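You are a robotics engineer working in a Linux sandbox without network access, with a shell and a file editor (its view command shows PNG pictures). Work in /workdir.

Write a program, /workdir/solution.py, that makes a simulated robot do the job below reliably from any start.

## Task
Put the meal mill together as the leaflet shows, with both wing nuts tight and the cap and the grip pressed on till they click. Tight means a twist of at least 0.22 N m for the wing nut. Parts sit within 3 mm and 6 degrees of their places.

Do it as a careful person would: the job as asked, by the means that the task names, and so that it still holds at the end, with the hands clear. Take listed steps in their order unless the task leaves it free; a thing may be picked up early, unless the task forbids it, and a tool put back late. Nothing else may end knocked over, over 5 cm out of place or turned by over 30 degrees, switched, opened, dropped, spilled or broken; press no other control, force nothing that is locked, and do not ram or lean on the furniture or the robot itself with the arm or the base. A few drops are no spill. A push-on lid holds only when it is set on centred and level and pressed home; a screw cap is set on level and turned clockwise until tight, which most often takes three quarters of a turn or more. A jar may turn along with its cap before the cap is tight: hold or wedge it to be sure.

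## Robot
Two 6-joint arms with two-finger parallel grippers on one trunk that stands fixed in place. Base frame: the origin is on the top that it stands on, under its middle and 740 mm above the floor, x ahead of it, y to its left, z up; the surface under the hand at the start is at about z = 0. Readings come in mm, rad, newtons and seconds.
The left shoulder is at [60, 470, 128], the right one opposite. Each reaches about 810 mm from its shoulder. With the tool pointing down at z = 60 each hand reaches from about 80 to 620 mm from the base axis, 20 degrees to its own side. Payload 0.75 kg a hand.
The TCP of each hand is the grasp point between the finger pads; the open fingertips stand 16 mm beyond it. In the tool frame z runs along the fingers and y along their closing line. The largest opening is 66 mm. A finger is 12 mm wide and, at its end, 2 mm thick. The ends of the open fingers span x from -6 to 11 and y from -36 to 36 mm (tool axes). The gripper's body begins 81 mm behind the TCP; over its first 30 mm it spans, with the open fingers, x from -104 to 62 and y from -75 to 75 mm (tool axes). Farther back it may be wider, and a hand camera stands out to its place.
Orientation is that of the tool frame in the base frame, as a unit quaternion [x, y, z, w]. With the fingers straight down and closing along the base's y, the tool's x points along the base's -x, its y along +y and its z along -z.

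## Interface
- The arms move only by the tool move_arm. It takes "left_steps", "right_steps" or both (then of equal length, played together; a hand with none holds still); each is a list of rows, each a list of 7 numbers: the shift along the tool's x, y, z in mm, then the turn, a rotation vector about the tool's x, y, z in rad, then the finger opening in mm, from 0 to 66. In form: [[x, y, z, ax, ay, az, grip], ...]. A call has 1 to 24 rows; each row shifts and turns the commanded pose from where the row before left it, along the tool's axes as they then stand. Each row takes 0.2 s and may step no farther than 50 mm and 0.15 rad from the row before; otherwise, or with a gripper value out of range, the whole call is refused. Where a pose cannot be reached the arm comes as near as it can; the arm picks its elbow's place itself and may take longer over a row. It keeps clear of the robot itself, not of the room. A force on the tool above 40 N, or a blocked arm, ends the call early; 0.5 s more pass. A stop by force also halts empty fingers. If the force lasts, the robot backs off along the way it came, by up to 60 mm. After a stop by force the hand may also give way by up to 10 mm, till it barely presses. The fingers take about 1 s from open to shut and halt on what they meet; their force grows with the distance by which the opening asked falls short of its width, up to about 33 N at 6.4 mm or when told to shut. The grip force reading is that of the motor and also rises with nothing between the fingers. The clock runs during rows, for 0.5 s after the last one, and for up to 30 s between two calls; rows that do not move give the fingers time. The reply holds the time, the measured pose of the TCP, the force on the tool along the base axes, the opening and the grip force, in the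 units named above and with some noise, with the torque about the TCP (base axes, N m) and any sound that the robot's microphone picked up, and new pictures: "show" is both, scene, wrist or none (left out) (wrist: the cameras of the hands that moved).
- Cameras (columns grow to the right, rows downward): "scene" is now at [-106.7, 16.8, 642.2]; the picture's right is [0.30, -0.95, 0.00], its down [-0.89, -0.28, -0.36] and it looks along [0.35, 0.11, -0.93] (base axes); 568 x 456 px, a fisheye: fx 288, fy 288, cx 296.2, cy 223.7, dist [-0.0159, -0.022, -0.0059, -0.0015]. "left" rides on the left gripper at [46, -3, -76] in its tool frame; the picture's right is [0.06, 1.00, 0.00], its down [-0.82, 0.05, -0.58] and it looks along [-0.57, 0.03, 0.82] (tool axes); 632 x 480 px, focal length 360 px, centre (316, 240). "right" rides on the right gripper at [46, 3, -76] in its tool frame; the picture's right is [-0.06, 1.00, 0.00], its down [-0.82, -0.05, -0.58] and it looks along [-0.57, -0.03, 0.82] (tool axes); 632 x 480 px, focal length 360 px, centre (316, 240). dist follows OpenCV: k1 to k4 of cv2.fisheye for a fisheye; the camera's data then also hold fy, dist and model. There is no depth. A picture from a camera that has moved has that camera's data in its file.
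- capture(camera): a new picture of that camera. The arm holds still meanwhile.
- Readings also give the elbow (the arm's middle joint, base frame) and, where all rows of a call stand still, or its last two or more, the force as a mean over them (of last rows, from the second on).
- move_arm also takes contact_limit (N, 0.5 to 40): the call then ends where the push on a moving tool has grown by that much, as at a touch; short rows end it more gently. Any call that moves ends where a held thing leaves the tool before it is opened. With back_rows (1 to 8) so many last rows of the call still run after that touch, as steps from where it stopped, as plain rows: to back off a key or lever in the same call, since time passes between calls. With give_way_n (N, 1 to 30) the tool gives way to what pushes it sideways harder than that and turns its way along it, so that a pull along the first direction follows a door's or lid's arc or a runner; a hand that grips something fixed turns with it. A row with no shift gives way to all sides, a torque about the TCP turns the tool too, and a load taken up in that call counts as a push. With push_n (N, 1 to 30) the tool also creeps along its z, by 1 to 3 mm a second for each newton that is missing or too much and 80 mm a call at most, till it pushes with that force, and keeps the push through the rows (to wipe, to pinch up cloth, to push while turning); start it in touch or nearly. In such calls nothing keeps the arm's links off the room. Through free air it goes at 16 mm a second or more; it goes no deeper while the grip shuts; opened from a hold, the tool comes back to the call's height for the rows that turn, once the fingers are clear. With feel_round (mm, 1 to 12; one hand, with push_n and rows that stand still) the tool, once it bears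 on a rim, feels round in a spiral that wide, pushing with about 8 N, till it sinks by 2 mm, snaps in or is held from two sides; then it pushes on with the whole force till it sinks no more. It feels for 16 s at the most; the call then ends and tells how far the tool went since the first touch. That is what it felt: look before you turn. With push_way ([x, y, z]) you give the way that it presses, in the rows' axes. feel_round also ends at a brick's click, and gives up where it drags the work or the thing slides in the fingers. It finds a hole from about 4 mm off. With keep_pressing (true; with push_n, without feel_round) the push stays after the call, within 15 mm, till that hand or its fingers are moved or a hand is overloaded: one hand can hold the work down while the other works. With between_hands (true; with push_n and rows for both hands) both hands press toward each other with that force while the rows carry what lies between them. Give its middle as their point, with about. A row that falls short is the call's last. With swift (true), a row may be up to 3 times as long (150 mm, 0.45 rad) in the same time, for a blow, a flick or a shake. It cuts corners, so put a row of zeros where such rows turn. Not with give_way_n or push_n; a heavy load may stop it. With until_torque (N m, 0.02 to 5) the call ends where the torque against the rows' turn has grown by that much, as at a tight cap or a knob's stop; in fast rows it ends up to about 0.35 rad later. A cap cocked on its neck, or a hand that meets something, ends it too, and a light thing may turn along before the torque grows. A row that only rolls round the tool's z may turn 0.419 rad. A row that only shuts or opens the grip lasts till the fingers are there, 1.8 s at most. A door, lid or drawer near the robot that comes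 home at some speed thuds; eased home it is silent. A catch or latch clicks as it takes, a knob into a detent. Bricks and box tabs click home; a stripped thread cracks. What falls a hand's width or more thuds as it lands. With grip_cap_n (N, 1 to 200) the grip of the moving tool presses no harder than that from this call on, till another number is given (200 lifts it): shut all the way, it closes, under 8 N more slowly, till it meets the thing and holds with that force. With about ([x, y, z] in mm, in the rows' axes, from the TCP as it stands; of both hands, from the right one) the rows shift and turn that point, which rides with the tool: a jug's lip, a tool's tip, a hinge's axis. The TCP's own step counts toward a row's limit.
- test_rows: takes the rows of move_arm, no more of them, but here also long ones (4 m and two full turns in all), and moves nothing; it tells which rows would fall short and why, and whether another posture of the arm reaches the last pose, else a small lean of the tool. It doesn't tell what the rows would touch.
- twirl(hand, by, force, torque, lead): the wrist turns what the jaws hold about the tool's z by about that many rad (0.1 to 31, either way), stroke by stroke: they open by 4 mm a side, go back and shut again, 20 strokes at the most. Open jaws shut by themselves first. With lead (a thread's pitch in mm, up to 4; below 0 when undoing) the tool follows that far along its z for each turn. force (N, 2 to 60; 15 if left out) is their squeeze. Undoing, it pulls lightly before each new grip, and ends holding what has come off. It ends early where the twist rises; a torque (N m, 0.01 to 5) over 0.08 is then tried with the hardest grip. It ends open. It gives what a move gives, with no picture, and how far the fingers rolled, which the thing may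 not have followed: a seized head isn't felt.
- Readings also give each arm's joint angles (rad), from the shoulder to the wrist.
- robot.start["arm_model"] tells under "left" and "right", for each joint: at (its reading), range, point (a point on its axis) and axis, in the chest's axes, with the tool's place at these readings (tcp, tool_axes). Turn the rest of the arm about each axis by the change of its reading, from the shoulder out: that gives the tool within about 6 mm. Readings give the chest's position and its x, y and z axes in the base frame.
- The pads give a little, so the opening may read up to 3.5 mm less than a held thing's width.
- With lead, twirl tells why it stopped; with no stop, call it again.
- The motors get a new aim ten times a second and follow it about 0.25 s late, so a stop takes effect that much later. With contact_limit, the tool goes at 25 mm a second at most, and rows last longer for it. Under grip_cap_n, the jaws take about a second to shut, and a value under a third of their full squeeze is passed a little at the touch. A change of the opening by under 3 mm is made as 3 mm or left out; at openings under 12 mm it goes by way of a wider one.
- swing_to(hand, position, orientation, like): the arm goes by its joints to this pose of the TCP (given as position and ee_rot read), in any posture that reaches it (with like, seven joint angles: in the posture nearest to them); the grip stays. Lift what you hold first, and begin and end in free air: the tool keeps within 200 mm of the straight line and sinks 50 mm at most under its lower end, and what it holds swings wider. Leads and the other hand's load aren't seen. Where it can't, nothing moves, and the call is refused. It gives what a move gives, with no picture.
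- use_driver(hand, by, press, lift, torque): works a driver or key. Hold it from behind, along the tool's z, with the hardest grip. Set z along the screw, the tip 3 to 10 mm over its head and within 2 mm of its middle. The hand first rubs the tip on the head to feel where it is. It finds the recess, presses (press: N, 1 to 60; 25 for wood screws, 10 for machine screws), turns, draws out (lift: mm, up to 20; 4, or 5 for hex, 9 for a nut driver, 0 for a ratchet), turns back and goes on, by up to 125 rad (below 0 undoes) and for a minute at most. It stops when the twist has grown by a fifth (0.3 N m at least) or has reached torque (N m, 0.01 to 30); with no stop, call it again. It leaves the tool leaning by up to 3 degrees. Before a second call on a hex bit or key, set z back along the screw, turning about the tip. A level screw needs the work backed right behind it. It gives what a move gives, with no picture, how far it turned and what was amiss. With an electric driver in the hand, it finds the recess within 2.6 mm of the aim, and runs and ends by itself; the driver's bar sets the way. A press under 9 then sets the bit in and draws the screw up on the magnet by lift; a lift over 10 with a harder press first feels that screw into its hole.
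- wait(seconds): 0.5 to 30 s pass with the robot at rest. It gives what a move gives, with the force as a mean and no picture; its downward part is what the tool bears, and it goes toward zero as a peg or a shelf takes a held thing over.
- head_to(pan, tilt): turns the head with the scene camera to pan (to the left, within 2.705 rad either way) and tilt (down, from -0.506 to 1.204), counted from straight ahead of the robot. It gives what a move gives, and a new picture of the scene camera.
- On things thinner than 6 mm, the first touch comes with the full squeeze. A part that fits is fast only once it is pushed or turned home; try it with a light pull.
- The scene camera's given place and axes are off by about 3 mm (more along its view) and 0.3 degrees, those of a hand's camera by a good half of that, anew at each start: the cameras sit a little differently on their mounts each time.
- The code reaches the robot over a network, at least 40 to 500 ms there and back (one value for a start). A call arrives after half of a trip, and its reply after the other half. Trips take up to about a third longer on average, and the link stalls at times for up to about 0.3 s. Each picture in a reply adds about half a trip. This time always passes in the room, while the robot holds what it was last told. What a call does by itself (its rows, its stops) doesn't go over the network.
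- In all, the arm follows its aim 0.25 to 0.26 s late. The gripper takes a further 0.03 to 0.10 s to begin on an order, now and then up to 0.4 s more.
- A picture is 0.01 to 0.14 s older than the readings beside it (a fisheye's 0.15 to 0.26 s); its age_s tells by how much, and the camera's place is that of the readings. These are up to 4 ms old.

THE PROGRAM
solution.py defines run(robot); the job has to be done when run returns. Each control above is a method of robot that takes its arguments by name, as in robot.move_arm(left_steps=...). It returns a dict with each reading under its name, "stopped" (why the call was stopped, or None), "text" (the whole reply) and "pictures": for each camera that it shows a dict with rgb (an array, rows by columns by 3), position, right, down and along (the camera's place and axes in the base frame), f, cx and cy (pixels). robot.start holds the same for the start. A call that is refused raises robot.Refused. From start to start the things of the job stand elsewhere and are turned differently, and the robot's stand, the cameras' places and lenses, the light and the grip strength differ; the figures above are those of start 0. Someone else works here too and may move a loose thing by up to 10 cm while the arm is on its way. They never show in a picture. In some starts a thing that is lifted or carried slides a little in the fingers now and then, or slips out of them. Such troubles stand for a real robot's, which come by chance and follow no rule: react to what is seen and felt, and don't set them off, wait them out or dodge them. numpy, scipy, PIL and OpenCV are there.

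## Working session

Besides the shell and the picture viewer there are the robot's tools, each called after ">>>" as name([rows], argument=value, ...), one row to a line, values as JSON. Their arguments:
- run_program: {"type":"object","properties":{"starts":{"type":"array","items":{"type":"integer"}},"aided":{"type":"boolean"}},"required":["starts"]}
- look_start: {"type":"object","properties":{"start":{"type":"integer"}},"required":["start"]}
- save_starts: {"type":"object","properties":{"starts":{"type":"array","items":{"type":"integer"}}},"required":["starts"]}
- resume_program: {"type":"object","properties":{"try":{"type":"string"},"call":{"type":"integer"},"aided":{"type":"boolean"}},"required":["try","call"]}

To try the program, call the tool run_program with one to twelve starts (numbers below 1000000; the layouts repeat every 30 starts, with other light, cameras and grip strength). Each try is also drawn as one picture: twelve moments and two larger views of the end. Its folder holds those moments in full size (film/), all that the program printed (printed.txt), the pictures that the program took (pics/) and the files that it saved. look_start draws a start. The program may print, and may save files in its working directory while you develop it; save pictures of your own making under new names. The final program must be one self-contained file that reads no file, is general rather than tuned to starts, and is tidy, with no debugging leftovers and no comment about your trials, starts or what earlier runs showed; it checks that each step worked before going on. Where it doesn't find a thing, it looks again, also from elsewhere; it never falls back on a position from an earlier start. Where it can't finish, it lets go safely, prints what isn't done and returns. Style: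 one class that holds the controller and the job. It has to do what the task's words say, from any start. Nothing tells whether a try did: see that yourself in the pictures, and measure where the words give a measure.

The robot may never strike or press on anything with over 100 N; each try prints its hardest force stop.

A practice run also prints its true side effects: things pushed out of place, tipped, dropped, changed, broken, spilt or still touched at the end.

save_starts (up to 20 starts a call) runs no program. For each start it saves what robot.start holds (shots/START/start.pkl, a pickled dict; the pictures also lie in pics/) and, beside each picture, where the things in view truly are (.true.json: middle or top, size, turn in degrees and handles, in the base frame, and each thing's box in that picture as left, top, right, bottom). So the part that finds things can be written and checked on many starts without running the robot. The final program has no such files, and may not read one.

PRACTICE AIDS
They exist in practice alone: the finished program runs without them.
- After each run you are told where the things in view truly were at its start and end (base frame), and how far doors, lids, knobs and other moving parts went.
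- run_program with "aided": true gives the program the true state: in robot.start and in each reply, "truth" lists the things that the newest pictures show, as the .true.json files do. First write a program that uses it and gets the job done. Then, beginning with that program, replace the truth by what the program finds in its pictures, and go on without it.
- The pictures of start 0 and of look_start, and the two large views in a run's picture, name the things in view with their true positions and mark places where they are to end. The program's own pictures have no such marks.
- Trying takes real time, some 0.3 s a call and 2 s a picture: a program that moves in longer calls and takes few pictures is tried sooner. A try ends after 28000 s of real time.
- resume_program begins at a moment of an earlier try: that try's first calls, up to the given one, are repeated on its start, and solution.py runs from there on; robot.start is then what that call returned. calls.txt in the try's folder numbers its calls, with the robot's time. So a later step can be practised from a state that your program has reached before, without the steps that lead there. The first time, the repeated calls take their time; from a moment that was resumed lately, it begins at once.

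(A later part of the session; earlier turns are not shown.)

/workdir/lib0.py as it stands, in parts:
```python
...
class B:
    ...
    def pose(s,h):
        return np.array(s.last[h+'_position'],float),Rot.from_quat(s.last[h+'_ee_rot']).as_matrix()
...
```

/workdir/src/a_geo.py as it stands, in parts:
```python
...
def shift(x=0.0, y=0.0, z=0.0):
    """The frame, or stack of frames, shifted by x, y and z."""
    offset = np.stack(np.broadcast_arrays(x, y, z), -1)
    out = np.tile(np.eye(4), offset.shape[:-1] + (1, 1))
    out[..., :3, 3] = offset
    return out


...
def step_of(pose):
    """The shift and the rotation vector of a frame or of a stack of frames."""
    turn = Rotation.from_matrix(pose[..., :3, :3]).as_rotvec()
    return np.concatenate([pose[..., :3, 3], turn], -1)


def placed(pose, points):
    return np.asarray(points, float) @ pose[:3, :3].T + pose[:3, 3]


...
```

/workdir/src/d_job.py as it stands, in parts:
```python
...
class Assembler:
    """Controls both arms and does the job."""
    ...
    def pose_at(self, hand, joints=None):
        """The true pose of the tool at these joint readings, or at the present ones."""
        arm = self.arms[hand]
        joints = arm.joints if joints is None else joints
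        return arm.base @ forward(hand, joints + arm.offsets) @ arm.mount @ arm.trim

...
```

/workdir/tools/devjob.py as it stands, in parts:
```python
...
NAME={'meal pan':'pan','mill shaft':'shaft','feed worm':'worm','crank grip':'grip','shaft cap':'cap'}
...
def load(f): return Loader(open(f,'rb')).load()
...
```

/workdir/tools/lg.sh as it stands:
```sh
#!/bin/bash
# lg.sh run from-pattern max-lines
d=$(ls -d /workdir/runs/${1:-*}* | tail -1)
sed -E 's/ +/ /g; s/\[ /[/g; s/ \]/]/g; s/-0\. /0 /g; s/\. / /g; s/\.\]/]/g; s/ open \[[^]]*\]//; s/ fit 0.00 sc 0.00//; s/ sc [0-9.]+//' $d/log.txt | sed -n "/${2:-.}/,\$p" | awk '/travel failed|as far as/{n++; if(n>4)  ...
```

```bash
cd /workdir; cat src/b_models.py src/b_parts.py; cat tools/show.py
```

```text
# -------------------------------------------------------------------------- the hand

FINGER = ((-30, -15.2, 18.1, 2.8, 19.6), (16, -1.3, 8.5, -0.4, 1.3))      # z, x from, to, y from, to
FINGER_ROOT = ((-75, -24, 24, 4, 24), (-44, -27, 27, 3, 24), (-30, -18, 19, 2.8, 20))
HAND_BOXES = ((-22, 22, -76, 76, -108, -75), (20, 66, -13, 13, -92, -66), (-105, -25, -28, 28, -138, -91),
              (-33, 33, -32, 32, -235, -81))


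def finger_loft(sections, opening, side=1, grow=0.0):
    return capped(*(rectangle(x0 - grow, x1 + grow,
                              *sorted(side * (opening / 2 + y) for y in (y0 - grow, y1 + grow)),
                              z + grow * (z > 0)) for z, x0, x1, y0, y1 in sections))


def fingers(opening, grow=0.0, sections=FINGER_ROOT[:2] + FINGER):
    return [finger_loft(sections, opening, side, grow) for side in (-1, 1)]


def planes_of(lofts):
    """The bounding planes of each loft's convex hull, as one padded array."""
    planes = [np.unique(ConvexHull(loft.reshape(-1, 3)).equations.round(6), axis=0) for loft in lofts]
    return np.array([np.resize(p, (max(map(len, planes)), 4)) for p in planes], np.float32)


HAND_BODY = [box(*size) for size in HAND_BOXES]
BODY_PLANES = planes_of(HAND_BODY)
FINGER_PLANES = planes_of([finger_loft(FINGER, 0), finger_loft(FINGER_ROOT, 0)])
HAND_CLOUD = cloud_of(solid(*HAND_BODY, *fingers(FULL_OPENING)), 10)
HAND_CORNERS = np.unique(np.concatenate([loft[1:-1].reshape(-1, 3) for loft in (*HAND_BODY, *fingers(1.0))]), axis=0)


def within(points, low, high):
    """The points that lie inside a box."""
    (x, y, z), low, high = points.T, np.float32(low), np.float32(high)
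    return points.take(np.flatnonzero((x > low[0]) & (x < high[0]) & (y > low[1]) & (y < high[1])
                                      & (z > low[2]) & (z < high[2])), axis=0)


def gap(points, planes):
    """The least distance, or somewhat less, of any of the points from any of the hulls."""
    if not len(points):
        return np.inf
    flat = planes.reshape(-1, 4)
    return float((flat[:, :3] @ points.T + flat[:, 3:]).reshape(*planes.shape[:2], -1).max(1).min())


def rod(start, end, radius):
    """The loft of a rod of the robot."""
    axis = unit(np.subtract(end, start))
    u = unit(np.cross(axis, (0.3, 0.5, 0.8)))
    ring = circle(radius, 0, int(radius / 2))[:, :2] @ [u, np.cross(axis, u)]
    return np.linspace(start, end, int(norm(np.subtract(end, start)) / 14) + 2)[:, None] + ring


FEET = solid(rod((-10, 0, -10), (-70, 0, 680), 42), lathe((58, 0), (58, 60), (0, 60)),
             *(lathe((112, 0), (112, 14), (72, 16), (72, 85), (60, 90), (60, 165), (0, 165)) + shoulder * (1, 1, 0)
               for shoulder in SHOULDER.values()))
FEET_CLOUD = cloud_of(FEET, 10)


# ------------------------------------------------------------------------- the parts
# Each has its origin in the middle of its bottom. Ears, lugs and wings lie along y.

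ROUND = 24
PITCHES = (0, -12, 12, -24, 24, -33, 33, -40, 40, -44, 46, 50, 54)
STEEP_PITCHES = (*PITCHES, -50, -60, 62, -72, 72, -84, 84)


def pinches(width, spots, depth, pitches=PITCHES, headings=(0,), cost=0.0, axes=np.eye(4)):
    """Grips that close on a spot of a part, depth behind the fingertips. The first spot is best."""
    return [Record(width=width, cost=cost + 0.3 * rank + abs(pitch) / 100,
                   pose=shift(*spot) @ axes @ pointing(radians(heading), radians(pitch)) @ shift(-3, 0, depth - 16))
            for rank, spot in enumerate(spots) for heading in headings for pitch in pitches]


def round_pinches(width, z, depth=5, headings=(0,)):
    """Grips across a turned part; those off its axis are for when it lies on its side."""
    return [*pinches(width, [(0, 0, z)], depth, STEEP_PITCHES, headings),
            *(grip for x in (-2.5, 2.5) for grip in pinches(width, [(x, 0, z)], depth, (-43, -40, 47, 50), headings))]


def kind_of(colour, lofts, order=ROUND, tilts=(0,), grips=(), painted=None):
    """A kind of thing. It looks the same at order turns, and can rest at these tilts about y."""
    mesh = solid(*lofts)
    middle = (mesh.corners.min(0) + mesh.corners.max(0)) / 2
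    rests = [ry(radians(tilt)) @ shift(*-middle) for tilt in tilts]
    radius = norm(mesh.corners - middle, axis=1).max()
    cloud = cloud_of(mesh, 3.0 if len(grips) or len(lofts) > 9 and radius < 200 else 6.0 if radius < 90 else 12.0)
    return Record(colour=colour, mesh=mesh, paint=solid(*lofts[:painted]), cloud=cloud, middle=middle,
                  radius=radius, order=order,
                  rests=[shift(z=-placed(rest, mesh.corners)[:, 2].min()) @ rest for rest in rests],
                  grips=[g for g in grips if gap(placed(inv(g.pose), cloud), BODY_PLANES) > 8])


def tray_ring(inset, z):
    return octagon(inset - 29, 29 - inset, inset - 28, 60 - inset, z, 2.0)


POST = 74.0
CRANK_ARM = 110.0
LEG = np.array([(-49.6, 33.6), (-41.6, 30.6), (49.6, 30.6), (49.6, 49.6), (-49.6, 49.6)])
WING = placed(rz(pi / 2) @ rx(pi / 2),
              prism([(7.5, 2), (12, 3), (19, 12), (19, 20), (12.3, 21), (7.5, 13)], -2, 2))
PANELS = list(product(range(6, 200, 88), range(-204, 200, 102)))
WALL_PINCHES = [Record(width=2.0, cost=0.1 + abs(pitch) / 100 + abs(abs(side) - 30) / 200,
                       pose=rz(radians(side)) @ shift(48.5, 0, 47) @ ry(radians(24))
                       @ pointing(way * pi / 2, radians(pitch)) @ shift(-3, 0, -8))
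                for side in (-45, -30, -15, 0, 15, 30, 45) for way in (-1, 1) for pitch in (-20, 0, 20, 35)]

KINDS = {
    'mill': kind_of('red', [
        box(-73.8, 58.8, -83.6, 83.6, 0.4, 8), box(-49.6, 49.6, -49.6, 49.6, 46.8, 73.4),
        box(40, 49.6, -31, 31, 8, 46.8), prism(LEG, 8, 46.8)[:-1], prism(LEG[::-1] * (1, -1), 8, 46.8)[:-1],
        lathe((37, 73.4), (37, 95.2), (29.1, 95.2), (29.1, 80.1), (23.6, 80.1), (23.6, 74.2), (4.6, 74.2),
              (4.6, 74.1), count=32),
        *(lathe((5, 8), (5, 8.6), (0, 9.5), count=12) + (x, y, 0) for x in (-57.9, 43.7) for y in (-69.6, 69.6)),
        *both_ways(soft_box(-12.4, 12.4, 46, 86.1, 49.2, 72.4, 1.6), mouth(rectangle(28.8, 36.7, -6, 6, 95.2)),
                   lathe((3.85, 73), (3.85, 206.1), (2.9, 207.9), (0, 207.9), count=16) + (0, POST, 0))], 1),
    'pan': kind_of('dark', [
        soft_box(-6, 6, -60, -24, 10, 32, 1.4),
        capped(tray_ring(0, 0), tray_ring(0, 34), tray_ring(1.2, 34), tray_ring(1.2, 1.2))], 1,
        grips=[*pinches(12, [(0, -43, 22), (0, -48, 22)], 10, (0, -8, 8, -15, 15, -20, 20, -25, 25, -35, 35, 45), (90, 270)),
               *pinches(58, [(0, 10, 24), (0, -12, 24), (0, 35, 24)], 8, PITCHES, (90, 270), 0.5),
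               *pinches(1.2, [(0, 59.4, 27)], 8, PITCHES, (0, 180), 1.0)],
        painted=1),
    'shaft': kind_of('steel', [
        lathe((0, 0), (2.8, 0), (4, 2), (4, 22), (8, 22), (8, 27.5), square(10, 27.5), square(10, 91),
              (5, 96.6), (5, 166), square(7.1, 166), square(7.1, 178.2), (2.9, 184), (2.9, 193.2), (1.5, 196),
              (0, 196))], 4, (91.2,),
        pinches(10, [(0, 0, 135), (0, 0, 110)], 12, STEEP_PITCHES, (0, 22, 45, 68))),
    'cone burr': kind_of('dark', [
        lathe(square(10.7, 0), (20.9, 0), (12.7, 34), square(10.7, 34), square(10.7, 0))], 4, (0, 104, 180),
        pinches(34, [(0, 0, 24), (0, 0, 16)], 8, STEEP_PITCHES, range(0, 90, 15))),
    'worm': kind_of('gold', [
        lathe(square(10.4, 0), (10.9, 0), (10.9, 32), square(10.4, 32), square(10.4, 0))], 4, (0, 90),
        pinches(23, [(0, 0, 19)], 8, STEEP_PITCHES, range(0, 90, 15))),
    'ring burr': kind_of('dark', [
        lathe((23.5, 0), (28.9, 0), (28.9, 28), (23.5, 28), (23.5, 0), count=32),
        *both_ways(box(-4.8, 4.8, 28.5, 36, 8.4, 17.7))], 2, (0,),
        pinches(58, [(0, 0, 20), (0, 0, 16)], 8, STEEP_PITCHES, range(45, 136, 9))),
    'hopper': kind_of('steel', [
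        lathe((31, 0), (33, 0), (33, 14.5), (58, 66), (55.8, 66), (30, 13), (23.3, 13), (23.3, 10), (31, 10),
              (31, 0), count=32),
        *both_ways(box(-12.8, 12.8, 56.5, 88, 60.2, 66), mouth(circle(5.05, 66), 0, POST))], 2,
        grips=WALL_PINCHES, painted=1),
    'spacer': kind_of('dark', [lathe((4.3, 0), (9, 0), (9, 20), (4.5, 20), (4.3, 0))], ROUND, (0, 90),
                      round_pinches(18, 12, 6)),
    'bridge': kind_of('red', [
        box(-14, 14, -90, 90, 0, 10), mouth(circle(8.1, 10)), *both_ways(mouth(circle(4.8, 10), 0, POST))], 2,
        grips=[*pinches(28, [(0, 0, 5), (0, 20, 5), (0, -20, 5)], 4, PITCHES[:9], (90,)),
               *pinches(28, [(0, 0, 8), (0, 35, 8), (0, -35, 8)], 3, PITCHES[:9], (90,), 0.6)]),
    'bush': kind_of('gold', [
        lathe((5.2, 0), (8, 0), (8, 10), (12.1, 10), (12.1, 22), (5.2, 22), (5.2, 0))], ROUND, (0, 90, 180),
        [*round_pinches(24, 16.5, 4), *pinches(24, [(0, 0, 14)], 4, (-140, -130, 130, 140))]),
    'wing nut': kind_of('gold', [lathe((4.3, 0), (8, 0), (8, 11), (4.3, 11), (4.3, 0)), *both_ways(WING)], 2,
                        (0, 90), [*round_pinches(38, 16),
                                  *pinches(18, [(0, 12, 12), (0, -12, 12)], 4, PITCHES[:7], (90, 270), 1.0, ry(-pi / 2))]),
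    'setting ring': kind_of('gold', [lathe((5.2, 0), (16.4, 0), (16.4, 14), (5.3, 14), (5.2, 0))], ROUND, (0, 90),
                            round_pinches(32, 9)),
    'crank': kind_of('dark', [
        lathe((0, 0), (12, 0), (12, 14), square(7.3, 14), square(7.3, 0)), box(8, CRANK_ARM - 7, -7, 7, 5, 13),
        lathe((0, 0), (11, 0), (11, 14), (0, 14)) + (CRANK_ARM, 0, 0),
        lathe((3.9, 14), (3.9, 42.5), (2.5, 45), (0, 45), count=16) + (CRANK_ARM, 0, 0)], 1,
        grips=pinches(14, [(30, 0, 9), (45, 0, 9), (65, 0, 9)], 5, PITCHES[:9], (0, 180)), painted=3),
    'grip': kind_of('wood', [
        lathe((0, 1), (4.2, 1), (4.2, 0), (13.1, 0), (13.1, 34.5), (15.6, 47.4), (13.3, 57), (8, 60), (0, 60))],
        ROUND, (0, 87), [*pinches(26, [(0, 0, 26)], 8, STEEP_PITCHES), *pinches(31, [(0, 0, 45)], 10)]),
    'cap': kind_of('dark', [lathe((0, 1), (3.2, 1), (3.2, 0), (10, 0), (10, 16), (6, 20), (0, 20))], ROUND,
                   (0, 90, 180), [*round_pinches(20, 10, 6), *pinches(20, [(0, 0, 9)], 5, (-140, -130, 130, 140))]),
    'block': kind_of('brown', [box(-35, 35, -55, 55, 0, 26)], 2),
    'board': kind_of('brown', [box(-50, 50, -50, 50, 0, 12),
                               *(box(x - 3, x + 3, y - 3, y + 3, 12, 20) for x in (-26, 26) for y in (-26, 26))], 4),
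    'rest': kind_of('brown', [box(-6, 6, -39, 39, 0, 12), *both_ways(box(-28, 28, 39, 51, 0, 12))], 2),
    'tin': kind_of('gold', [lathe((66, 0), (66, 150)), lathe((66, 150), (66, 176), (0, 176))], painted=1),
    'leaflet': kind_of('red', [placed(shift(-75) @ ry(-pi / 3), loft) for loft in (
        *(mouth(rectangle(x + 12, x + 36, y + 34, y + 68, 0.1)) for x, y in PANELS), box(0, 303, -209, 209, -3, 0),
        *(mouth(rectangle(x, x + 88, y, y + 102, 0)) for x, y in PANELS))], 1, painted=len(PANELS)),
}
"show.py run scale crop name n n n ... : overlays of the believed poses"
from devjob import *
run,s,crop,name=sys.argv[1],float(sys.argv[2]),int(sys.argv[3]),sys.argv[4];ims=[];lab=[]
for a in sys.argv[5:]:
    v=load_view(run,int(a.rstrip('bn')));L=v.before if a.endswith('b') else v.after
    if a.endswith('b'): v.pose=v.pose0
    T=[Record(name=n,kind=KINDS[n],pose=p) for n,p,_ in L if hasattr(KINDS[n],'mesh')]
    c=[t for t in T if t.name==name]
    c.sort(key=lambda t:norm(placed(inv(v.pose),middle_of(t))[:2]));T=c+[t for t in T if t.name!=name]
    at=placed(c[0].pose,(0,0,0) if name=='shaft' and a.endswith('x') else c[0].kind.middle) if c else None
    ims.append(draw(v,T,s,crop or None,at=at,dots=not a.endswith('n')));lab.append(f'{a} {v.camera} {v.tag}')
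mont(ims,'/workdir/view/a.png',min(len(ims),max(1,1900//ims[0].shape[1])),1,lab)
```

```bash
cd /workdir; python tools/show.py 028_start0 1.5 300 'cone burr' 201 202 237 238 301 312
```

```text
(no output)
```

View /workdir/view/a.png

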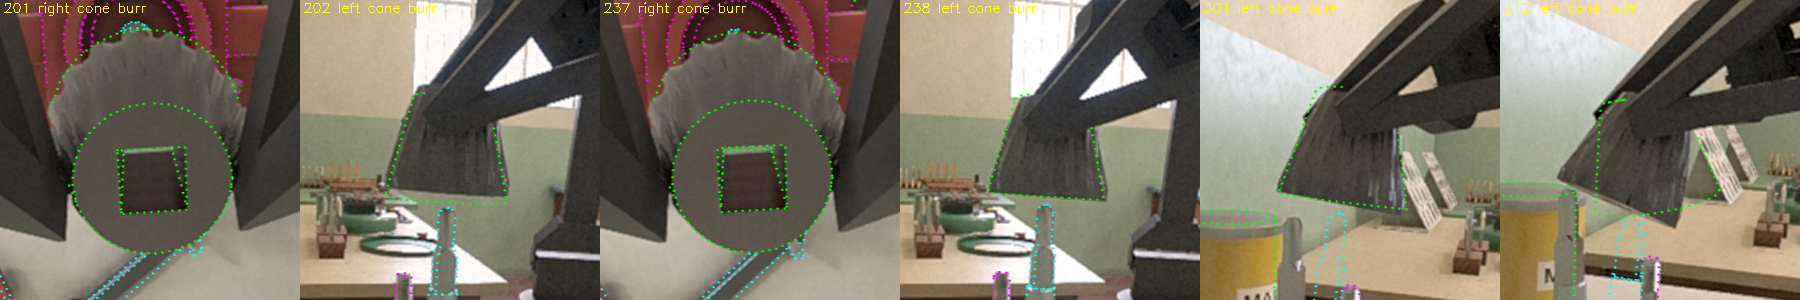

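```bash
cd /workdir; cat > tools/cmp.py <<'E'
"cmp.py run names from to : believed vs true middles, in the mill's frame"
from devjob import *
run,names,a,b=sys.argv[1],sys.argv[2].split(','),int(sys.argv[3]),int(sys.argv[4])
d=glob.glob(f'/workdir/runs/{run}*')[0];s=int(d.split('start')[-1].split('_')[0])
mills=pickle.load(open('/workdir/mills.pkl','rb'))
M=mills[s%30];print(np.round(M if np.ndim(M)<2 else M[:3,3],1))
for f in sorted(glob.glob(d+'/v/*.pkl')):
    n=int(f[-8:-4])
    if not a<=n<=b: continue
    v=Record(**pickle.load(open(f,'rb')));T=v.truth
    if isinstance(T,dict): T=T['things']
    mill=[p for nm,p,_ in v.after if nm=='mill'][0];out=[]
    for nm in names:
        for t in T or []:
            if NAME.get(t['name'],t['name'])!=nm: continue
            c=np.array(t['centre']);c[:2]-=np.array(M if np.ndim(M)<2 else M[:3,3])[:2]
            B=[(placed(inv(mill)@p,KINDS[nm].middle),inv(mill)@p) for k,p,_ in v.after if k==nm]
            if not B: continue
            m,p=min(B,key=lambda b:norm(b[0]-c))
            out.append('%s true %s t%d err %s lean %s'%(nm[:5],c.round(1),t['tilt'],(m-c).round(1),np.degrees(p[:2,2]).round(1)))
    print(n,v.camera[0],' | '.join(out))
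E
python tools/cmp.py 028_start0 'cone burr,shaft' 160 312 | awk 'NR==1||/ l /' | sed -E 's/ +/ /g'; python -c "
import pickle;v=pickle.load(open('runs/028_start0/v/0238.pkl','rb'));T=v['truth'];print(type(T),[t for t in (T['things'] if isinstance(T,dict) else T)][:2])"
```

```text
[339.6 -26.6 -0. ]
167 l cone true [ -49.6 -201.4 17. ] t0 err [-1.4 3.9 -0. ] lean [ 0. -0.] | shaft true [ 0.4 -3.4 150. ] t0 err [-0.5 3.2 0. ] lean [-0. 0.1]
188 l cone true [ -0.6 -0.4 272. ] t1 err [-0.1 3.2 -3.1] lean [0.7 0.3] | shaft true [ 0.4 -3.4 150. ] t0 err [-0.4 2.7 0. ] lean [ 0. -0.2]
195 l cone true [ -0.6 -4.4 269. ] t4 err [ 0.2 3. -2.5] lean [-2.9 0. ] | shaft true [ 0.4 -3.4 150. ] t0 err [-1.2 0.7 0. ] lean [-0.5 -1.6]
202 l cone true [ -0.6 -9.4 271. ] t3 err [-0.5 3.2 -2.8] lean [-0.6 -1.9] | shaft true [ 0.4 -3.4 150. ] t0 err [-1.5 -0.4 -0. ] lean [-0.7 -2.3]
208 l cone true [ -0.6 -12.4 272. ] t4 err [-0.3 3.3 -2.1] lean [-1.4 -2.8] | shaft true [ 0.4 -3.4 150. ] t0 err [-1.3 -1.2 -0.1] lean [-0.6 -2.9]
212 l cone true [ -1.6 -14.4 269. ] t4 err [ 0. 4.1 -1.9] lean [-0.5 -2.9] | shaft true [ 0.4 -3.4 150. ] t0 err [-1.9 -2.2 -0.1] lean [-0.9 -3.6]
219 l cone true [ -3.6 -17.4 270. ] t4 err [ 0.9 3.8 -1.7] lean [-0.9 -3.3] | shaft true [ 0.4 -3.4 150. ] t0 err [-1.8 -2. -0.1] lean [-0.9 -3.5]
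228 l cone true [ -0.6 -16.4 269. ] t6 err [-0.1 3.4 -3.2] lean [-2.2 -4. ] | shaft true [ 0.4 -3.4 150. ] t0 err [-2. -3. -0.2] lean [-1.1 -4.1]
235 l cone true [ -3.6 -19.4 271. ] t5 err [0.9 4.2 0.2] lean [-1.6 -3.8] | shaft true [ 0.4 -3.4 150. ] t0 err [-2.1 -3.2 -0.2] lean [-1.1 -4.3]
238 l cone true [ -4.6 -19.4 267. ] t5 err [0.7 4.3 0.4] lean [-1.6 -4.2] | shaft true [ 0.4 -3.4 150. ] t0 err [-2.2 -3.3 -0.3] lean [-1.1 -4.4]
243 l cone true [ -3.6 -21.4 271. ] t7 err [0.7 4.3 0.5] lean [-2.1 -5.6] | shaft true [ 0.4 -3.4 150. ] t0 err [-2.2 -3.5 -0.3] lean [-1.2 -4.5]
250 l cone true [ -4.6 -20.4 267. ] t5 err [1.1 4.2 0.2] lean [-0.9 -4.3] | shaft true [ 0.4 -3.4 150. ] t0 err [-2.3 -3.7 -0.3] lean [-1.2 -4.7]
256 l cone true [ -5.6 -20.4 267. ] t6 err [ 1.6 4.1 -3.3] lean [-2.5 -5.1] | shaft true [ 0.4 -3.4 150. ] t0 err [-2.4 -4.2 -0.3] lean [-1.3 -4.9]
295 l cone true [ -3.6 -22.4 271. ] t4 err [ 0.3 2.7 -0.9] lean [-1.6 -4.5] | shaft true [ 0.4 -3.4 150. ] t0 err [-4.4 -4.8 -0.5] lean [-2.7 -5.4]
298 l cone true [ -9.6 -23.4 268. ] t6 err [ 0.4 6.3 -1.3] lean [ 0.8 -2.8] | shaft true [ 0.4 -3.4 150. ] t0 err [-4.5 -4.6 -0.5] lean [-2.7 -5.3]
301 l cone true [ -9.6 -25.4 268. ] t10 err [-1. 5.9 -0.1] lean [-2.8 -5.5] | shaft true [ 0.4 -3.4 150. ] t0 err [-4.5 -4.4 -0.4] lean [-2.8 -5.1]
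312 l cone true [ -6.6 -23.4 258. ] t23 err [-4.1 1.7 0.2] lean [10.9 5.8] | shaft true [ 3.4 -0.4 150. ] t2 err [-7.9 -6.7 -0.4] lean [-3.1 -4.6]
<class 'list'> [{'name': 'meal pan', 'centre': [321.0, -29.0, 25.0], 'size': [58.0, 120.0, 34.0], 'yaw': -90.0, 'tilt': 0, 'foot_top_z': [8.0, 42.0]}, {'name': 'mill shaft', 'centre': [340.0, -30.0, 150.0], 'size': [16.0, 16.0, 196.0], 'yaw': -89.0, 'tilt': 0, 'foot_top_z': [52.0, 248.0]}]
```

```bash
cd /workdir; tools/lg.sh 028_start1 . 200 | grep -v -E "settled|pre-grasp| grasp|TRUE" | head -75; python tools/show.py 028_start2 1 0 'shaft' 218 223 228
```

```text
misfit 18 [0.43 0.79 0.58 0.26 0.27 0.24] views 29
FOUND bad ['spacer off 7 tilt 0/0', 'cap off 485 tilt 0/0 sc 0.84'] missing []
CHECKPOINT found call 78 real 209 (robot 161) clock 215
 misplaced ['spacer']
 81 inspect spacer NO cap d=[-2.2 -0.6 -0] r=[0 0 3.5] fit 0.74 [81]
 misplaced ['cap']
 83 inspect cap d=[-0.9 0.5 0] r=[0 0 -6.4] fit 0.60 [83]
 plan cap right pitch 0 final False moves 1 drop 0 to [180 -31 0] 0.5s
 96 in hand d=[0.2 0.4 -1] r=[2.1 -0.1 0] fit 1.00 [96]
 100 set down d=[0.7 -0.2 -0.2] r=[0.2 0.1 0.1] fit 0.98 [98]
 misplaced []
CHECKPOINT 0 call 102 real 271 (robot 220) clock 292
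STAGE 0 pan
 104 inspect pan d=[0.7 -0.5 -0.1] r=[0 0 -0.9] fit 0.62 [104]
 plan pan right pitch 0 final False moves 2 drop 0 to [381 -230 0] 0.8s
 113 in hand d=[-0.6 0.4 -0.1] r=[0.6 0.4 0.1] fit 0.51 [113]
 117 set down d=[1.2 -1.4 -0.8] r=[-0.1 -0.1 0] fit 0.50 [115]
 124 inspect pan d=[2.6 -2.2 -1.7] r=[0.3 -0.7 -0.3] fit 0.51 [121, 124]
 plan pan right pitch -15 final True moves 1 drop 0 to [0 0 0] 0.3s
 132 in hand d=[0.6 -1.2 0.3] r=[-0.8 -0.3 -0.3] fit 0.54 [132]
 137 sighted d=[-4.8 -0.8 0.7] r=[0.2 -0.6 0] fit 0.48 [137]
 142 sighted d=[-0.9 0.7 0.1] r=[0.6 -0.6 0.2] fit 0.49 [142]
 144 gate 88 short 0.3 d=[7.7 0.7 0.3] r=[0.2 0.3 -0.2] fit 0.49 
 153 seat short 1.5 d=[1.5 0.6 -1.8] r=[0.2 0.6 0] fit 0.49 
 156 let go d=[-0.3 -0.6 -9.4] r=[0 -0.8 0.2] fit 1.08 [156]
CHECKPOINT 1 call 156 real 395 (robot 330) clock 414
STAGE 1 shaft
 160 inspect shaft d=[1.4 0.3 -0.2] r=[0.1 0 88.3] fit 0.68 [160]
 plan shaft left pitch 0 final True moves 1 drop 0 to [0 0 0] 0.1s
 168 in hand d=[0.9 -0.7 -1.7] r=[-0.3 -0.9 1.9] fit 0.61 [168]
 176 sighted d=[-0.1 -3 0.2] r=[0.2 0.1 5.4] fit 0.59 [175, 176]
 180 sighted d=[0 -0.3 -0.3] r=[-0.2 -0.1 -0.2] fit 0.61 [179, 180]
 182 gate 22 short 1.0 d=[1.6 1.1 -7] r=[0.1 -0.3 -0.1] fit 0.61 
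 184 seat short 2.1 d=[1.1 0.8 -0.9] r=[0 -0.2 0.1] fit 0.61 
 188 let go d=[0 0.2 0.8] r=[0.1 0 2.3] fit 0.72 [187, 188]
CHECKPOINT 2 call 188 real 471 (robot 396) clock 489
STAGE 2 cone burr
 192 inspect cone burr d=[0.4 1.3 -0.4] r=[0 0 87.7] fit 0.51 [192]
 plan cone burr right pitch -50 final True moves 1 drop 0 to [0 0 0] 1.5s
 201 in hand d=[-0.9 -0.2 -2.4] r=[0.3 -0.6 4.9] fit 0.66 [201]
 208 sighted d=[2.4 2.5 -1.6] r=[-1.7 0.4 0.4] fit 0.63 [207, 208]
 215 sighted d=[-0.3 2.8 2.7] r=[-0.4 0.1 -0] fit 0.64 [214, 215]
 222 sighted d=[0.8 2.4 1] r=[-0.8 -0.1 -0.1] fit 0.63 [221, 222]
 228 gate 168 short 5.8 d=[0.3 0.9 -2.1] r=[0.6 -0.6 0.4] fit 0.63 
 231 sighted d=[-0.3 2.7 0.7] r=[0.2 -0.5 0.5] fit 0.63 [230, 231]
 236 sighted d=[-0.1 1.3 -0.5] r=[-0.3 -0.1 -0.1] fit 0.62 [235, 236]
 241 sighted d=[-0.2 0.5 -0.7] r=[-0.4 -0.1 0.4] fit 0.65 [240, 241]
 243 gate 168 short 4.0 d=[0 2.7 -3.7] r=[0.8 -0.3 0.2] fit 0.65 
 246 sighted d=[-0.2 2.8 -3.2] r=[0.8 0 0.5] fit 0.61 [245, 246]
 252 sighted d=[-1.5 0 0.4] r=[-0.2 0 -0.1] fit 0.62 [251, 252]
 255 sighted d=[0.6 0.1 0.3] r=[0.4 0.1 0] fit 0.62 [254, 255]
 257 gate 168 short 3.9 d=[0.5 0.9 -3.8] r=[0.5 -0.5 -0] fit 0.62 
 260 sighted d=[0.1 -0.1 -3.8] r=[0.3 -0.5 0.2] fit 0.64 [259, 260]
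 267 sighted d=[0.6 -0.6 4] r=[0.3 -0.3 -0.4] fit 0.67 [266, 267]
 273 sighted d=[-0.1 0 1.2] r=[0.2 -0.4 0.2] fit 0.68 [272, 273]
 275 gate 168 short 6.4 d=[0.4 2 -1.3] r=[1 -0.7 -0] fit 0.68 
 283 set down d=[-0.7 2.2 0.3] r=[0.2 0 0.3] fit 0.66 [281]
 291 inspect cone burr d=[-0.4 1.8 -0.4] r=[0.3 -0.1 -89.6] fit 0.55 [288, 291]
 plan cone burr right pitch -50 final True moves 1 drop 3 to [0 0 0] 1.8s
 299 in hand d=[1.6 -0.3 -1.6] r=[-0.1 -0.3 -5.2] fit 0.75 [299]
 307 sighted d=[2.3 -0.6 3] r=[-0.8 1.2 -0.7] fit 0.60 [306, 307]
 313 sighted d=[0.3 -0.1 -0.7] r=[0 -0.3 0.2] fit 0.63 [312, 313]
 315 gate 168 short 3.8 d=[0.9 0.9 -3.9] r=[0.8 -1 -0.2] fit 0.63 
 318 sighted d=[1.6 -1.6 -4.3] r=[0.4 -1.1 -0.1] fit 0.62 [317, 318]
 323 sighted d=[-0.5 -0.1 -0.3] r=[-0.5 0 -0.1] fit 0.60 [322, 323]
 325 gate 168 short 4.7 d=[-0.7 2.4 -3] r=[0.7 -0.3 0.1] fit 0.60 
 328 sighted d=[-0.6 1.6 -0.2] r=[1.2 -0.1 -1.2] fit 0.62 [327, 328]
 331 sighted d=[-0.4 0.6 0.6] r=[-0.4 0.3 -0.1] fit 0.62 [330, 331]
 333 gate 168 short 4.4 d=[-0.3 1.8 -3.2] r=[0.7 -0.4 0.1] fit 0.62 
 336 sighted d=[-1.2 1.9 -2.4] r=[0.8 -0.3 -0.3] fit 0.61 [335, 336]
 342 sighted d=[0.1 -0.7 0.4] r=[-0.5 0.5 0.5] fit 0.63 [341, 342]
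 344 gate 168 short 3.5 d=[-0.1 2.7 -4.1] r=[0.7 -0.2 0.2] fit 0.63 
 353 set down d=[0.5 -1.1 -0] r=[0 -0.3 0.2] fit 0.75 [351]
 361 inspect cone burr d=[-0.5 -0.7 0.6] r=[1 0.3 89.1] fit 0.50 [358, 361]
 plan cone burr left pitch 54 final True moves 1 drop 3 to [0 0 0] 1.6s
```

View /workdir/view/a.png

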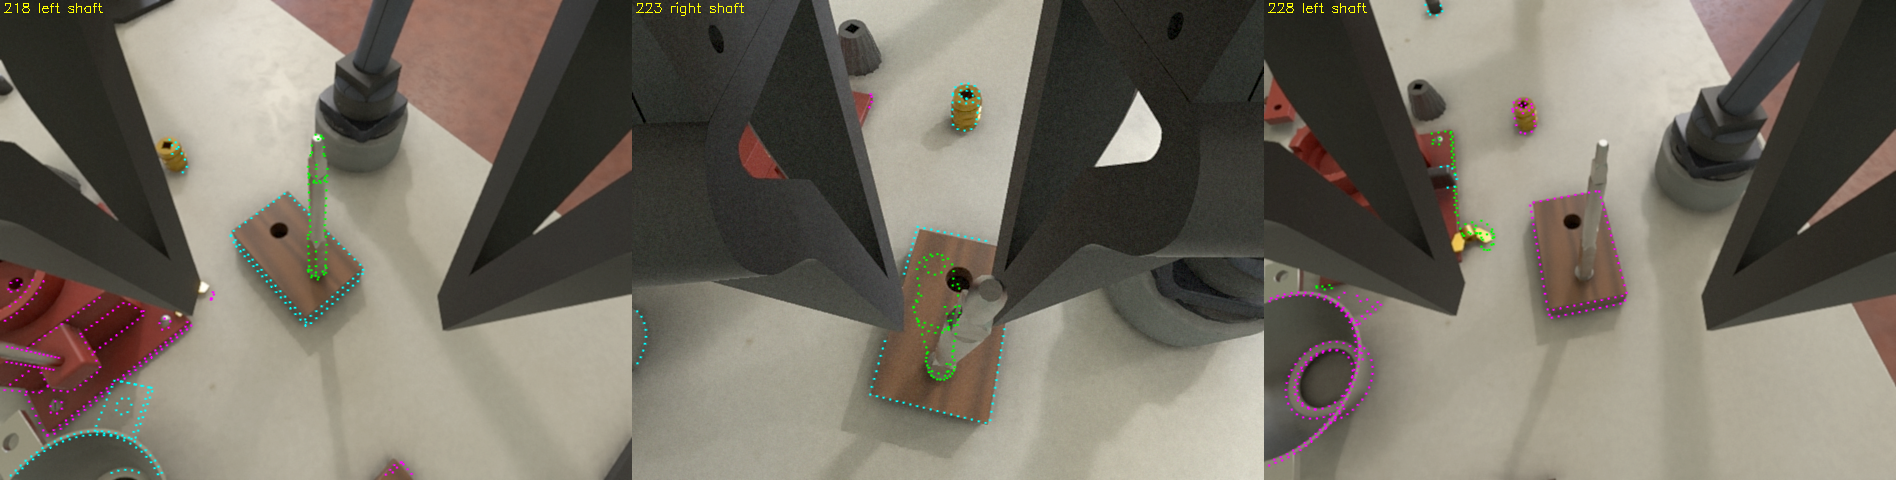

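```bash
cd /workdir; python - <<'E'
import pickle
L=pickle.load(open('runs/028_start2/calls.pkl','rb'))
for c in L:
    if c['n'] in (102,103,130,144,162,163,178,118,119):
        r=c['reply'];h='left' if 'left_steps' in c['args'] else 'right'
        print(c['n'],h,c['args'][h+'_steps'][-1][-1],r[h+'_opening'],r[h+'_finger_force'],r[h+'_position'],r['stopped'])
E
python tools/show.py 028_start2 1.5 200 'wing nut' 93 99 127 141 157 175
```

```text
102 left 0.0 9.3 30.8 [235.5, -5.7, 19.8] None
103 left 27.0 27.5 0.0 [235.7, -4.0, 20.0] None
118 right 0.0 34.2 30.5 [288.8, -157.6, 31.2] None
119 right 0.0 0.0 23.5 [287.8, -157.3, 58.6] stopped in row 6 (right hand): the held thing left the tool; the commanded pose is now the measured one
130 right 0.0 10.2 31.2 [236.2, -3.9, 23.2] None
144 left 0.0 0.0 23.5 [232.5, -3.4, 24.3] None
162 right 0.0 9.9 31.4 [255.2, 21.6, 22.9] None
163 right 27.0 26.9 0.0 [255.2, 21.7, 22.9] None
178 right 0.0 9.6 30.9 [240.3, 33.4, 17.6] None
```

View /workdir/view/a.png

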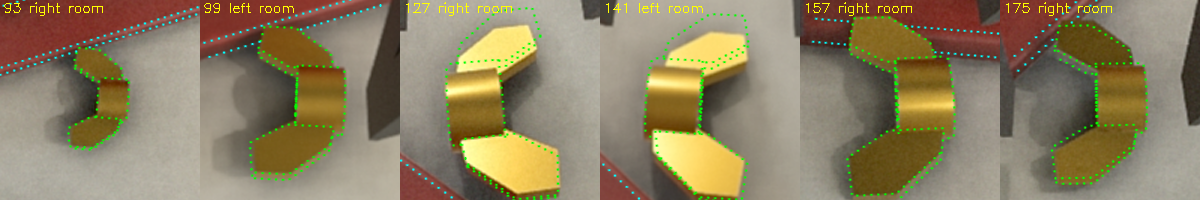

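```bash
cd /workdir; cat src/f_plan.py
```

```text
    # ---------------------------------------------------------------------- planning

    def named(self, name):
        return self.all_named(name)[0]

    def seat_of(self, step):
        return self.named(step.base).pose @ step.seat

    def way_of(self, step):
        return self.mill.pose[:3, :3] @ step.way

    def pan_corridor(self):
        """Points on the table in front of the mill, where the pan has to pass."""
        return placed(self.mill.pose, list(product(range(-190, -50, 5), range(-30, 31, 5), [10])))

    def free_places(self, thing):
        """Some poses on the table, well apart, in which a part could be set down."""
        kind, spots = thing.kind, placed(self.mill.pose, WORK_AREA)
        spots = spots[(spots[:, 0] > 80) & (spots[:, 0] < 560) & (abs(WORK_AREA[:, 1]) < 440)]
        points = np.r_[self.fixtures([thing]), placed(self.mill.pose, [circle(r, 0, 60) for r in (60, 115)])[0:2].reshape(-1, 3)]
        if not any(pan.seated for pan in self.all_named('pan')):
            points = np.r_[points, self.pan_corridor(), self.pan_corridor() - (30, 0, 0)]
        near = cKDTree(points[points[:, 2] < 260, :2])
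        room = near.query(spots[:, :2])[0]
        merit = np.where(room > 30, room.clip(0, 90 + kind.radius) - 0.12 * abs(spots[:, 1]), -np.inf)
        places = []
        for _ in range(12):
            if merit.max() > -np.inf:
                spot = spots[merit.argmax()]
                merit[norm(spots - spot, axis=1) < 100] = -np.inf
                places += [pose for pose in resting_poses(kind, *spot[:2], step=30) if pose[2, 2] > -0.9
                           and near.query(placed(pose, kind.cloud[::5])[:, :2])[0].min() > 20]
        return places

    def first_costs(self, hand, tools, grips, rise):
        """The least that grips at these tool poses can cost: by reach, lean and the table alone."""
        costs = np.full(tools.shape[:-2], np.inf)
        lowest = (tools[..., 2, :3] @ HAND_CORNERS.T.astype(tools.dtype)).min(-1) + tools[..., 2, 3]
        widths = np.array([grip.width for grip in grips])[:, None]
        slant = abs(tools[..., 2, 1])
        fine = (lowest - slant * (widths / 2 + 7) > 1.2) & (slant < 0.5) & (tools[..., 2, 2] < 0.2)
        room = np.minimum(joint_room(self.joints_for(hand, tools[fine])),
                          joint_room(self.joints_for(hand, shift(*rise) @ tools[fine])))
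        costs[fine] = np.where(room > 0.02, 0.03 / (room.clip(0, 1) + 0.05), np.inf)
        return costs + 2 * slant * (widths > 5) + np.array([grip.cost for grip in grips])[:, None] / 2

    def least_gap(self, hand, poses, points, opening):
        """The least clearance at some tool poses; the test ends at the first one that fails."""
        least = 12.0
        for joints in self.joints_for(hand, np.array(poses)):
            if joint_room(joints) < -0.05:
                return 0.0
            least = min(least, self.clearance(hand, joints, points, opening, enough=least))
            if least < 1.2:
                return 0.0
        return least

    def table_cost(self, hand, kind, pose, grip, points):
        """What the lack of room adds to the cost of a grip on a part that rests at this pose."""
        tool, opening = pose @ grip.pose, min(FULL_OPENING, grip.width + 14)
        poses = [tool @ shift(z=-back) for back in (0, 20, APPROACH)]
        least = self.least_gap(hand, poses, np.r_[points, placed(pose, kind.cloud).astype(np.float32)], opening)
        least = min(least, self.least_gap(hand, [shift(z=35) @ tool], points, grip.width))
        return 2.5 / least if least > 1.2 else np.inf

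    def seat_cost(self, hand, step, seat, grip, points):
        """The same for a part on its way to the seat; also how far before it to let go."""
        way, kind, best = self.way_of(step), KINDS[step.name], (np.inf, 0.0)
        for drop in np.linspace(0, step.drop, int(step.drop / 4) + 2):
            pose = shift(*(-drop * way)) @ seat
            tool = pose @ grip.pose
            least = self.least_gap(hand, [tool, tool @ shift(z=-20), tool @ shift(z=-40)], points,
                                   min(FULL_OPENING, grip.width + 9))
            if least > 1.2:
                best = min(best, (2.5 / least + drop / 15, drop))
            if least > 5:
                break
        if best[0] < np.inf:
            poses = [shift(*(-ahead * way)) @ seat @ grip.pose
                     for ahead in np.linspace(step.entry, best[1], int(step.entry / 25) + 2)[:-1]]
            least = self.least_gap(hand, poses, points, grip.width)
            best = (best[0] + 2.5 / least if least > 1.2 else np.inf, best[1])
        return best

    def plan(self, thing, step=None, without=()):
        """The first of the cheapest moves that bring a part to its seat, or just to a free spot.

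        On its way the part may be set down on the table, to turn it or to change hands.
        """
        kind, grips, hands = thing.kind, thing.kind.grips, list(SIDE)
        points = self.fixtures([thing, *without])
        poses = np.array([grip.pose for grip in grips])[:, None]
        turns = rz(np.arange(kind.order) * 2 * pi / kind.order)
        places = [thing.pose, *self.free_places(thing)]
        # costs[place, hand, grip, turn] start as lower bounds, and are made true where they matter.
        costs = np.array([[self.first_costs(hand, place @ turns @ poses, grips, (0, 0, 35)) for hand in hands]
                          + np.array(0.8 * (place[2, 2] < 0.9)) for place in places])
        costs += np.array([[1.5 * sum(failure == (hand, id(grip)) for failure in self.failures) for grip in grips]
                           for hand in hands])[..., None]
        tables, allowed = Record(costs=costs, least=costs.min(-1), known=np.zeros(costs.shape, bool)), set()
        if step:
            seats = self.seat_of(step) @ rz(np.arange(step.order) * 2 * pi / step.order)
            costs = np.array([self.first_costs(hand, seats @ poses, grips, -step.entry * self.way_of(step))
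                              for hand in hands]) + self.seat_bias(step, seats, poses)
            goals = Record(costs=costs, least=costs.min(-1), known=np.zeros(costs.shape, bool))
            drops = np.zeros(costs.shape)
        for count in range(4000):
            # values[n][hand, grip] is the cost still to come for a held part, with n more stops allowed.
            values = [goals.least if step else tables.least[1:].min(0, initial=np.inf)]
            stops = []
            for _ in range(3 if step else 0):
                onward = (tables.least[1:] + values[-1]).min((1, 2), initial=np.inf)
                stops.append(tables.least[1:] + onward[:, None, None] + 2.5)
                values.append(np.minimum(values[0], stops[-1].min(0, initial=np.inf)))
            place, chain = 0, []
            for level in range(len(values) - 1, -1, -1):
                total = tables.least[place] + values[level]
                h, g = np.unravel_index(total.argmin(), total.shape)
                if np.isinf(total[h, g]):
                    return None
                chain.append((place, h, g, tables.costs[place, h, g].argmin()))
                if step and values[level][h, g] == values[0][h, g]:
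                    chain.append((h, g, goals.costs[h, g].argmin()))
                    break
                place = 1 + (stops[level - 1] if step else tables.least[1:])[:, h, g].argmin()
                chain.append((place, h, g, tables.costs[place, h, g].argmin()))
            unknown = [at for at in chain if not (tables if len(at) == 4 else goals).known[at]]
            for at in unknown:
                (h, g, k), book = at[-3:], tables if len(at) == 4 else goals
                if book is tables:
                    extra = self.table_cost(hands[h], kind, places[at[0]] @ turns[k], grips[g], points)
                else:
                    extra, drops[at] = self.seat_cost(hands[h], step, seats[k], grips[g], points)
                book.costs[at] += max(extra - (0.4 if book is tables else 0.8) - count / 250, -0.1)
                book.known[at], book.least[at[:-1]] = True, book.costs[at[:-1]].min()
            for at in chain[:2] * (not unknown):
                if len(at) == 4 and at not in allowed:
                    hand, tool = hands[at[1]], places[at[0]] @ turns[at[3]] @ grips[at[2]].pose
                    allowed.add(at)
                    if not all(self.allowed(hand, self.joints_for(hand, tool @ shift(z=-back))) for back in (0, APPROACH)):
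                        tables.costs[at], unknown = np.inf, [at]
                        tables.least[at[:-1]] = tables.costs[at[:-1]].min()
            if not unknown:
                (_, h, g, k), end = chain[:2]
                final = len(end) == 3
                return Record(hand=hands[h], grip=grips[g], turn=turns[k], final=final, moves=len(chain) // 2,
                              goal=inv(self.seat_of(step)) @ seats[end[-1]] if final
                              else places[end[0]] @ turns[end[-1]], drop=drops[end] if final else 0.0)
        return None

    def seat_bias(self, step, seats, poses):
        """What a stage adds to the cost of each grip and turn at its seat."""
        if step.name == 'crank':
            return np.where(seats[:, :3, 0] @ self.mill.pose[:3, 1] < -0.7, 0.0, np.inf)
        if step.name == 'pan':
            return np.where(poses[..., 1, 3] < -25, 0.0, np.inf)
        return np.where(abs(poses[..., 2, 1]) < 0.6, 0.0, np.inf)

    def loose_parts(self, but=None):
        return [thing for thing in self.things if thing.kind.grips and not thing.seated and thing is not but]

    def blocker(self, thing, step):
        """The loose part that leaves no room to move this one, if there is such a part."""
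        near = cKDTree(placed(thing.pose, thing.kind.cloud))
        if step and step.name == 'pan':
            near = cKDTree(np.r_[near.data, self.pan_corridor()])
        others = sorted(self.loose_parts(thing), key=lambda t: near.query(placed(t.pose, t.kind.cloud))[0].min())
        if self.plan(thing, step, others):
            return next(t for i, t in enumerate(others) if self.plan(thing, step, others[:i + 1]))
        return None

    def can_pick(self, thing, points):
        """Whether some hand could take a part up among these points."""
        kind = thing.kind
        poses = thing.pose @ rz(np.arange(kind.order) * 2 * pi / kind.order)
        for hand in SIDE:
            costs = self.first_costs(hand, poses @ np.array([grip.pose for grip in kind.grips])[:, None], kind.grips,
                                     (0, 0, 35))
            if any(self.table_cost(hand, kind, poses[k], kind.grips[g], points) < np.inf
                   for g, k in zip(*np.nonzero(costs < np.inf))):
                return True
        return False

    def misplaced(self):
        """The loose parts that lie in the pan's way, or that the growing mill would put out of reach."""
        corridor, points = cKDTree(self.pan_corridor()[:, :2]), self.fixtures(self.loose_parts())
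        seats, found = {'mill': self.mill.pose}, []
        for step in STAGES:
            for thing in self.all_named(step.name) * (step.name not in seats and step.name != 'pan'):
                if not thing.seated and (corridor.query(placed(thing.pose, thing.kind.cloud)[:, :2])[0].min() < 8
                                         or not self.can_pick(thing, points)):
                    found.append(thing)
            seats[step.name] = seats[step.base] @ step.seat
            points = np.r_[points, placed(seats[step.name], KINDS[step.name].cloud).astype(np.float32)]
        return found
```

```bash
cd /workdir; python tools/show.py 028_start2 1.5 200 'cone burr' 109 112 115 115n; cp view/a.png view/b.png; python tools/show.py 028_start1 1 0 'pan' 156 ; python - <<'E'
import cv2,numpy as np
a=cv2.imread('view/a.png');b=cv2.imread('view/b.png')
o=np.zeros((max(a.shape[0],b.shape[0]),a.shape[1]+b.shape[1],3),np.uint8);o[:a.shape[0],:a.shape[1]]=a;o[:b.shape[0],a.shape[1]:]=b;cv2.imwrite('view/a.png',o)
E
cat > tools/camerr.py <<'E'
from devjob import *
for run in sys.argv[1:]:
    d=glob.glob(f'/workdir/runs/{run}*')[0];a=Assembler.__new__(Assembler);vars(a).update(load(d+'/ck_end.pkl')['state'])
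    for arm in a.arms.values(): arm.trim=np.eye(4)
    for f in sorted(glob.glob(d+'/v/*.pkl')):
        v=Record(**pickle.load(open(f,'rb')))
        if v.camera=='scene' or v.tag=='prepare' or np.allclose(v.pose,v.pose0): continue
        k=a.pose_at(v.camera,v.joints)@a.arms[v.camera].lens
        if not np.allclose(k,v.pose0): continue
        m=shift(*placed(a.mill.pose,(0,0,130)));e=step_of(inv(m)@v.pose@inv(k)@m)
        print(run,v.n,v.camera[0],v.tag,e[:3].round(1),np.degrees(e[3:]).round(2))
E
python tools/camerr.py 028_start0 028_start1 026 | sed -E 's/ +/ /g' | head -60
```

```text
028_start0 90 r pan [0. 0. 0.] [0. 0. 0.01]
028_start0 144 r shaft [-0.3 -0.2 0.2] [-0. -0.12 0.04]
028_start0 145 l shaft [0.3 1.3 0. ] [0.09 0.17 0.06]
028_start0 187 r cone burr [ 0.5 -0.1 -0.3] [ 0.05 -0.14 -0. ]
028_start0 188 l cone burr [0. 2.4 0.5] [ 0.35 0.05 -0.12]
028_start0 294 r cone burr [ 0.9 -0.3 -0.4] [ 0.05 -0.11 0.01]
028_start0 295 l cone burr [-0.8 1.5 -0.9] [-0.09 0.02 -0.11]
028_start0 418 r cone burr [-0.5 0.4 -0.4] [ 0.12 -0.04 0.02]
028_start0 419 l cone burr [-0.9 1.2 -1.8] [-0. 0.09 -0.33]
028_start0 473 r worm [-0. 0.3 -0.6] [-0.07 0.12 0.09]
028_start0 474 l worm [-0.5 1.3 -1.8] [ 0.1 -0.02 -0.38]
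028_start1 137 r pan [0.2 0.3 0.2] [-0.01 0.08 0.05]
028_start1 175 l shaft [ 0.6 -1. 1. ] [ 0.05 -0.19 0.03]
028_start1 176 r shaft [ 1. -0.9 -0.2] [ 0.1 -0.26 0.26]
028_start1 207 r cone burr [ 0.7 -0.5 0.8] [ 0.09 -0.09 0.02]
028_start1 208 l cone burr [-0.4 1.1 -1.1] [ 0.05 0.11 -0.16]
028_start1 306 r cone burr [ 0.8 -0.4 -0.5] [ 0. 0.11 -0.03]
028_start1 307 l cone burr [-0.5 1.5 -0.8] [-0.03 0.18 -0.13]
028_start1 377 l cone burr [-0.2 0.5 0.7] [-0.06 -0.07 0.03]
028_start1 378 r cone burr [-0.1 0.1 0.8] [-0.1 -0.27 0.17]
026 466 r bridge [ 1. -0.7 0.7] [-0.58 0.01 0.14]
026 467 l bridge [-2.1 1.5 -1.8] [0.49 0.19 0.25]
```

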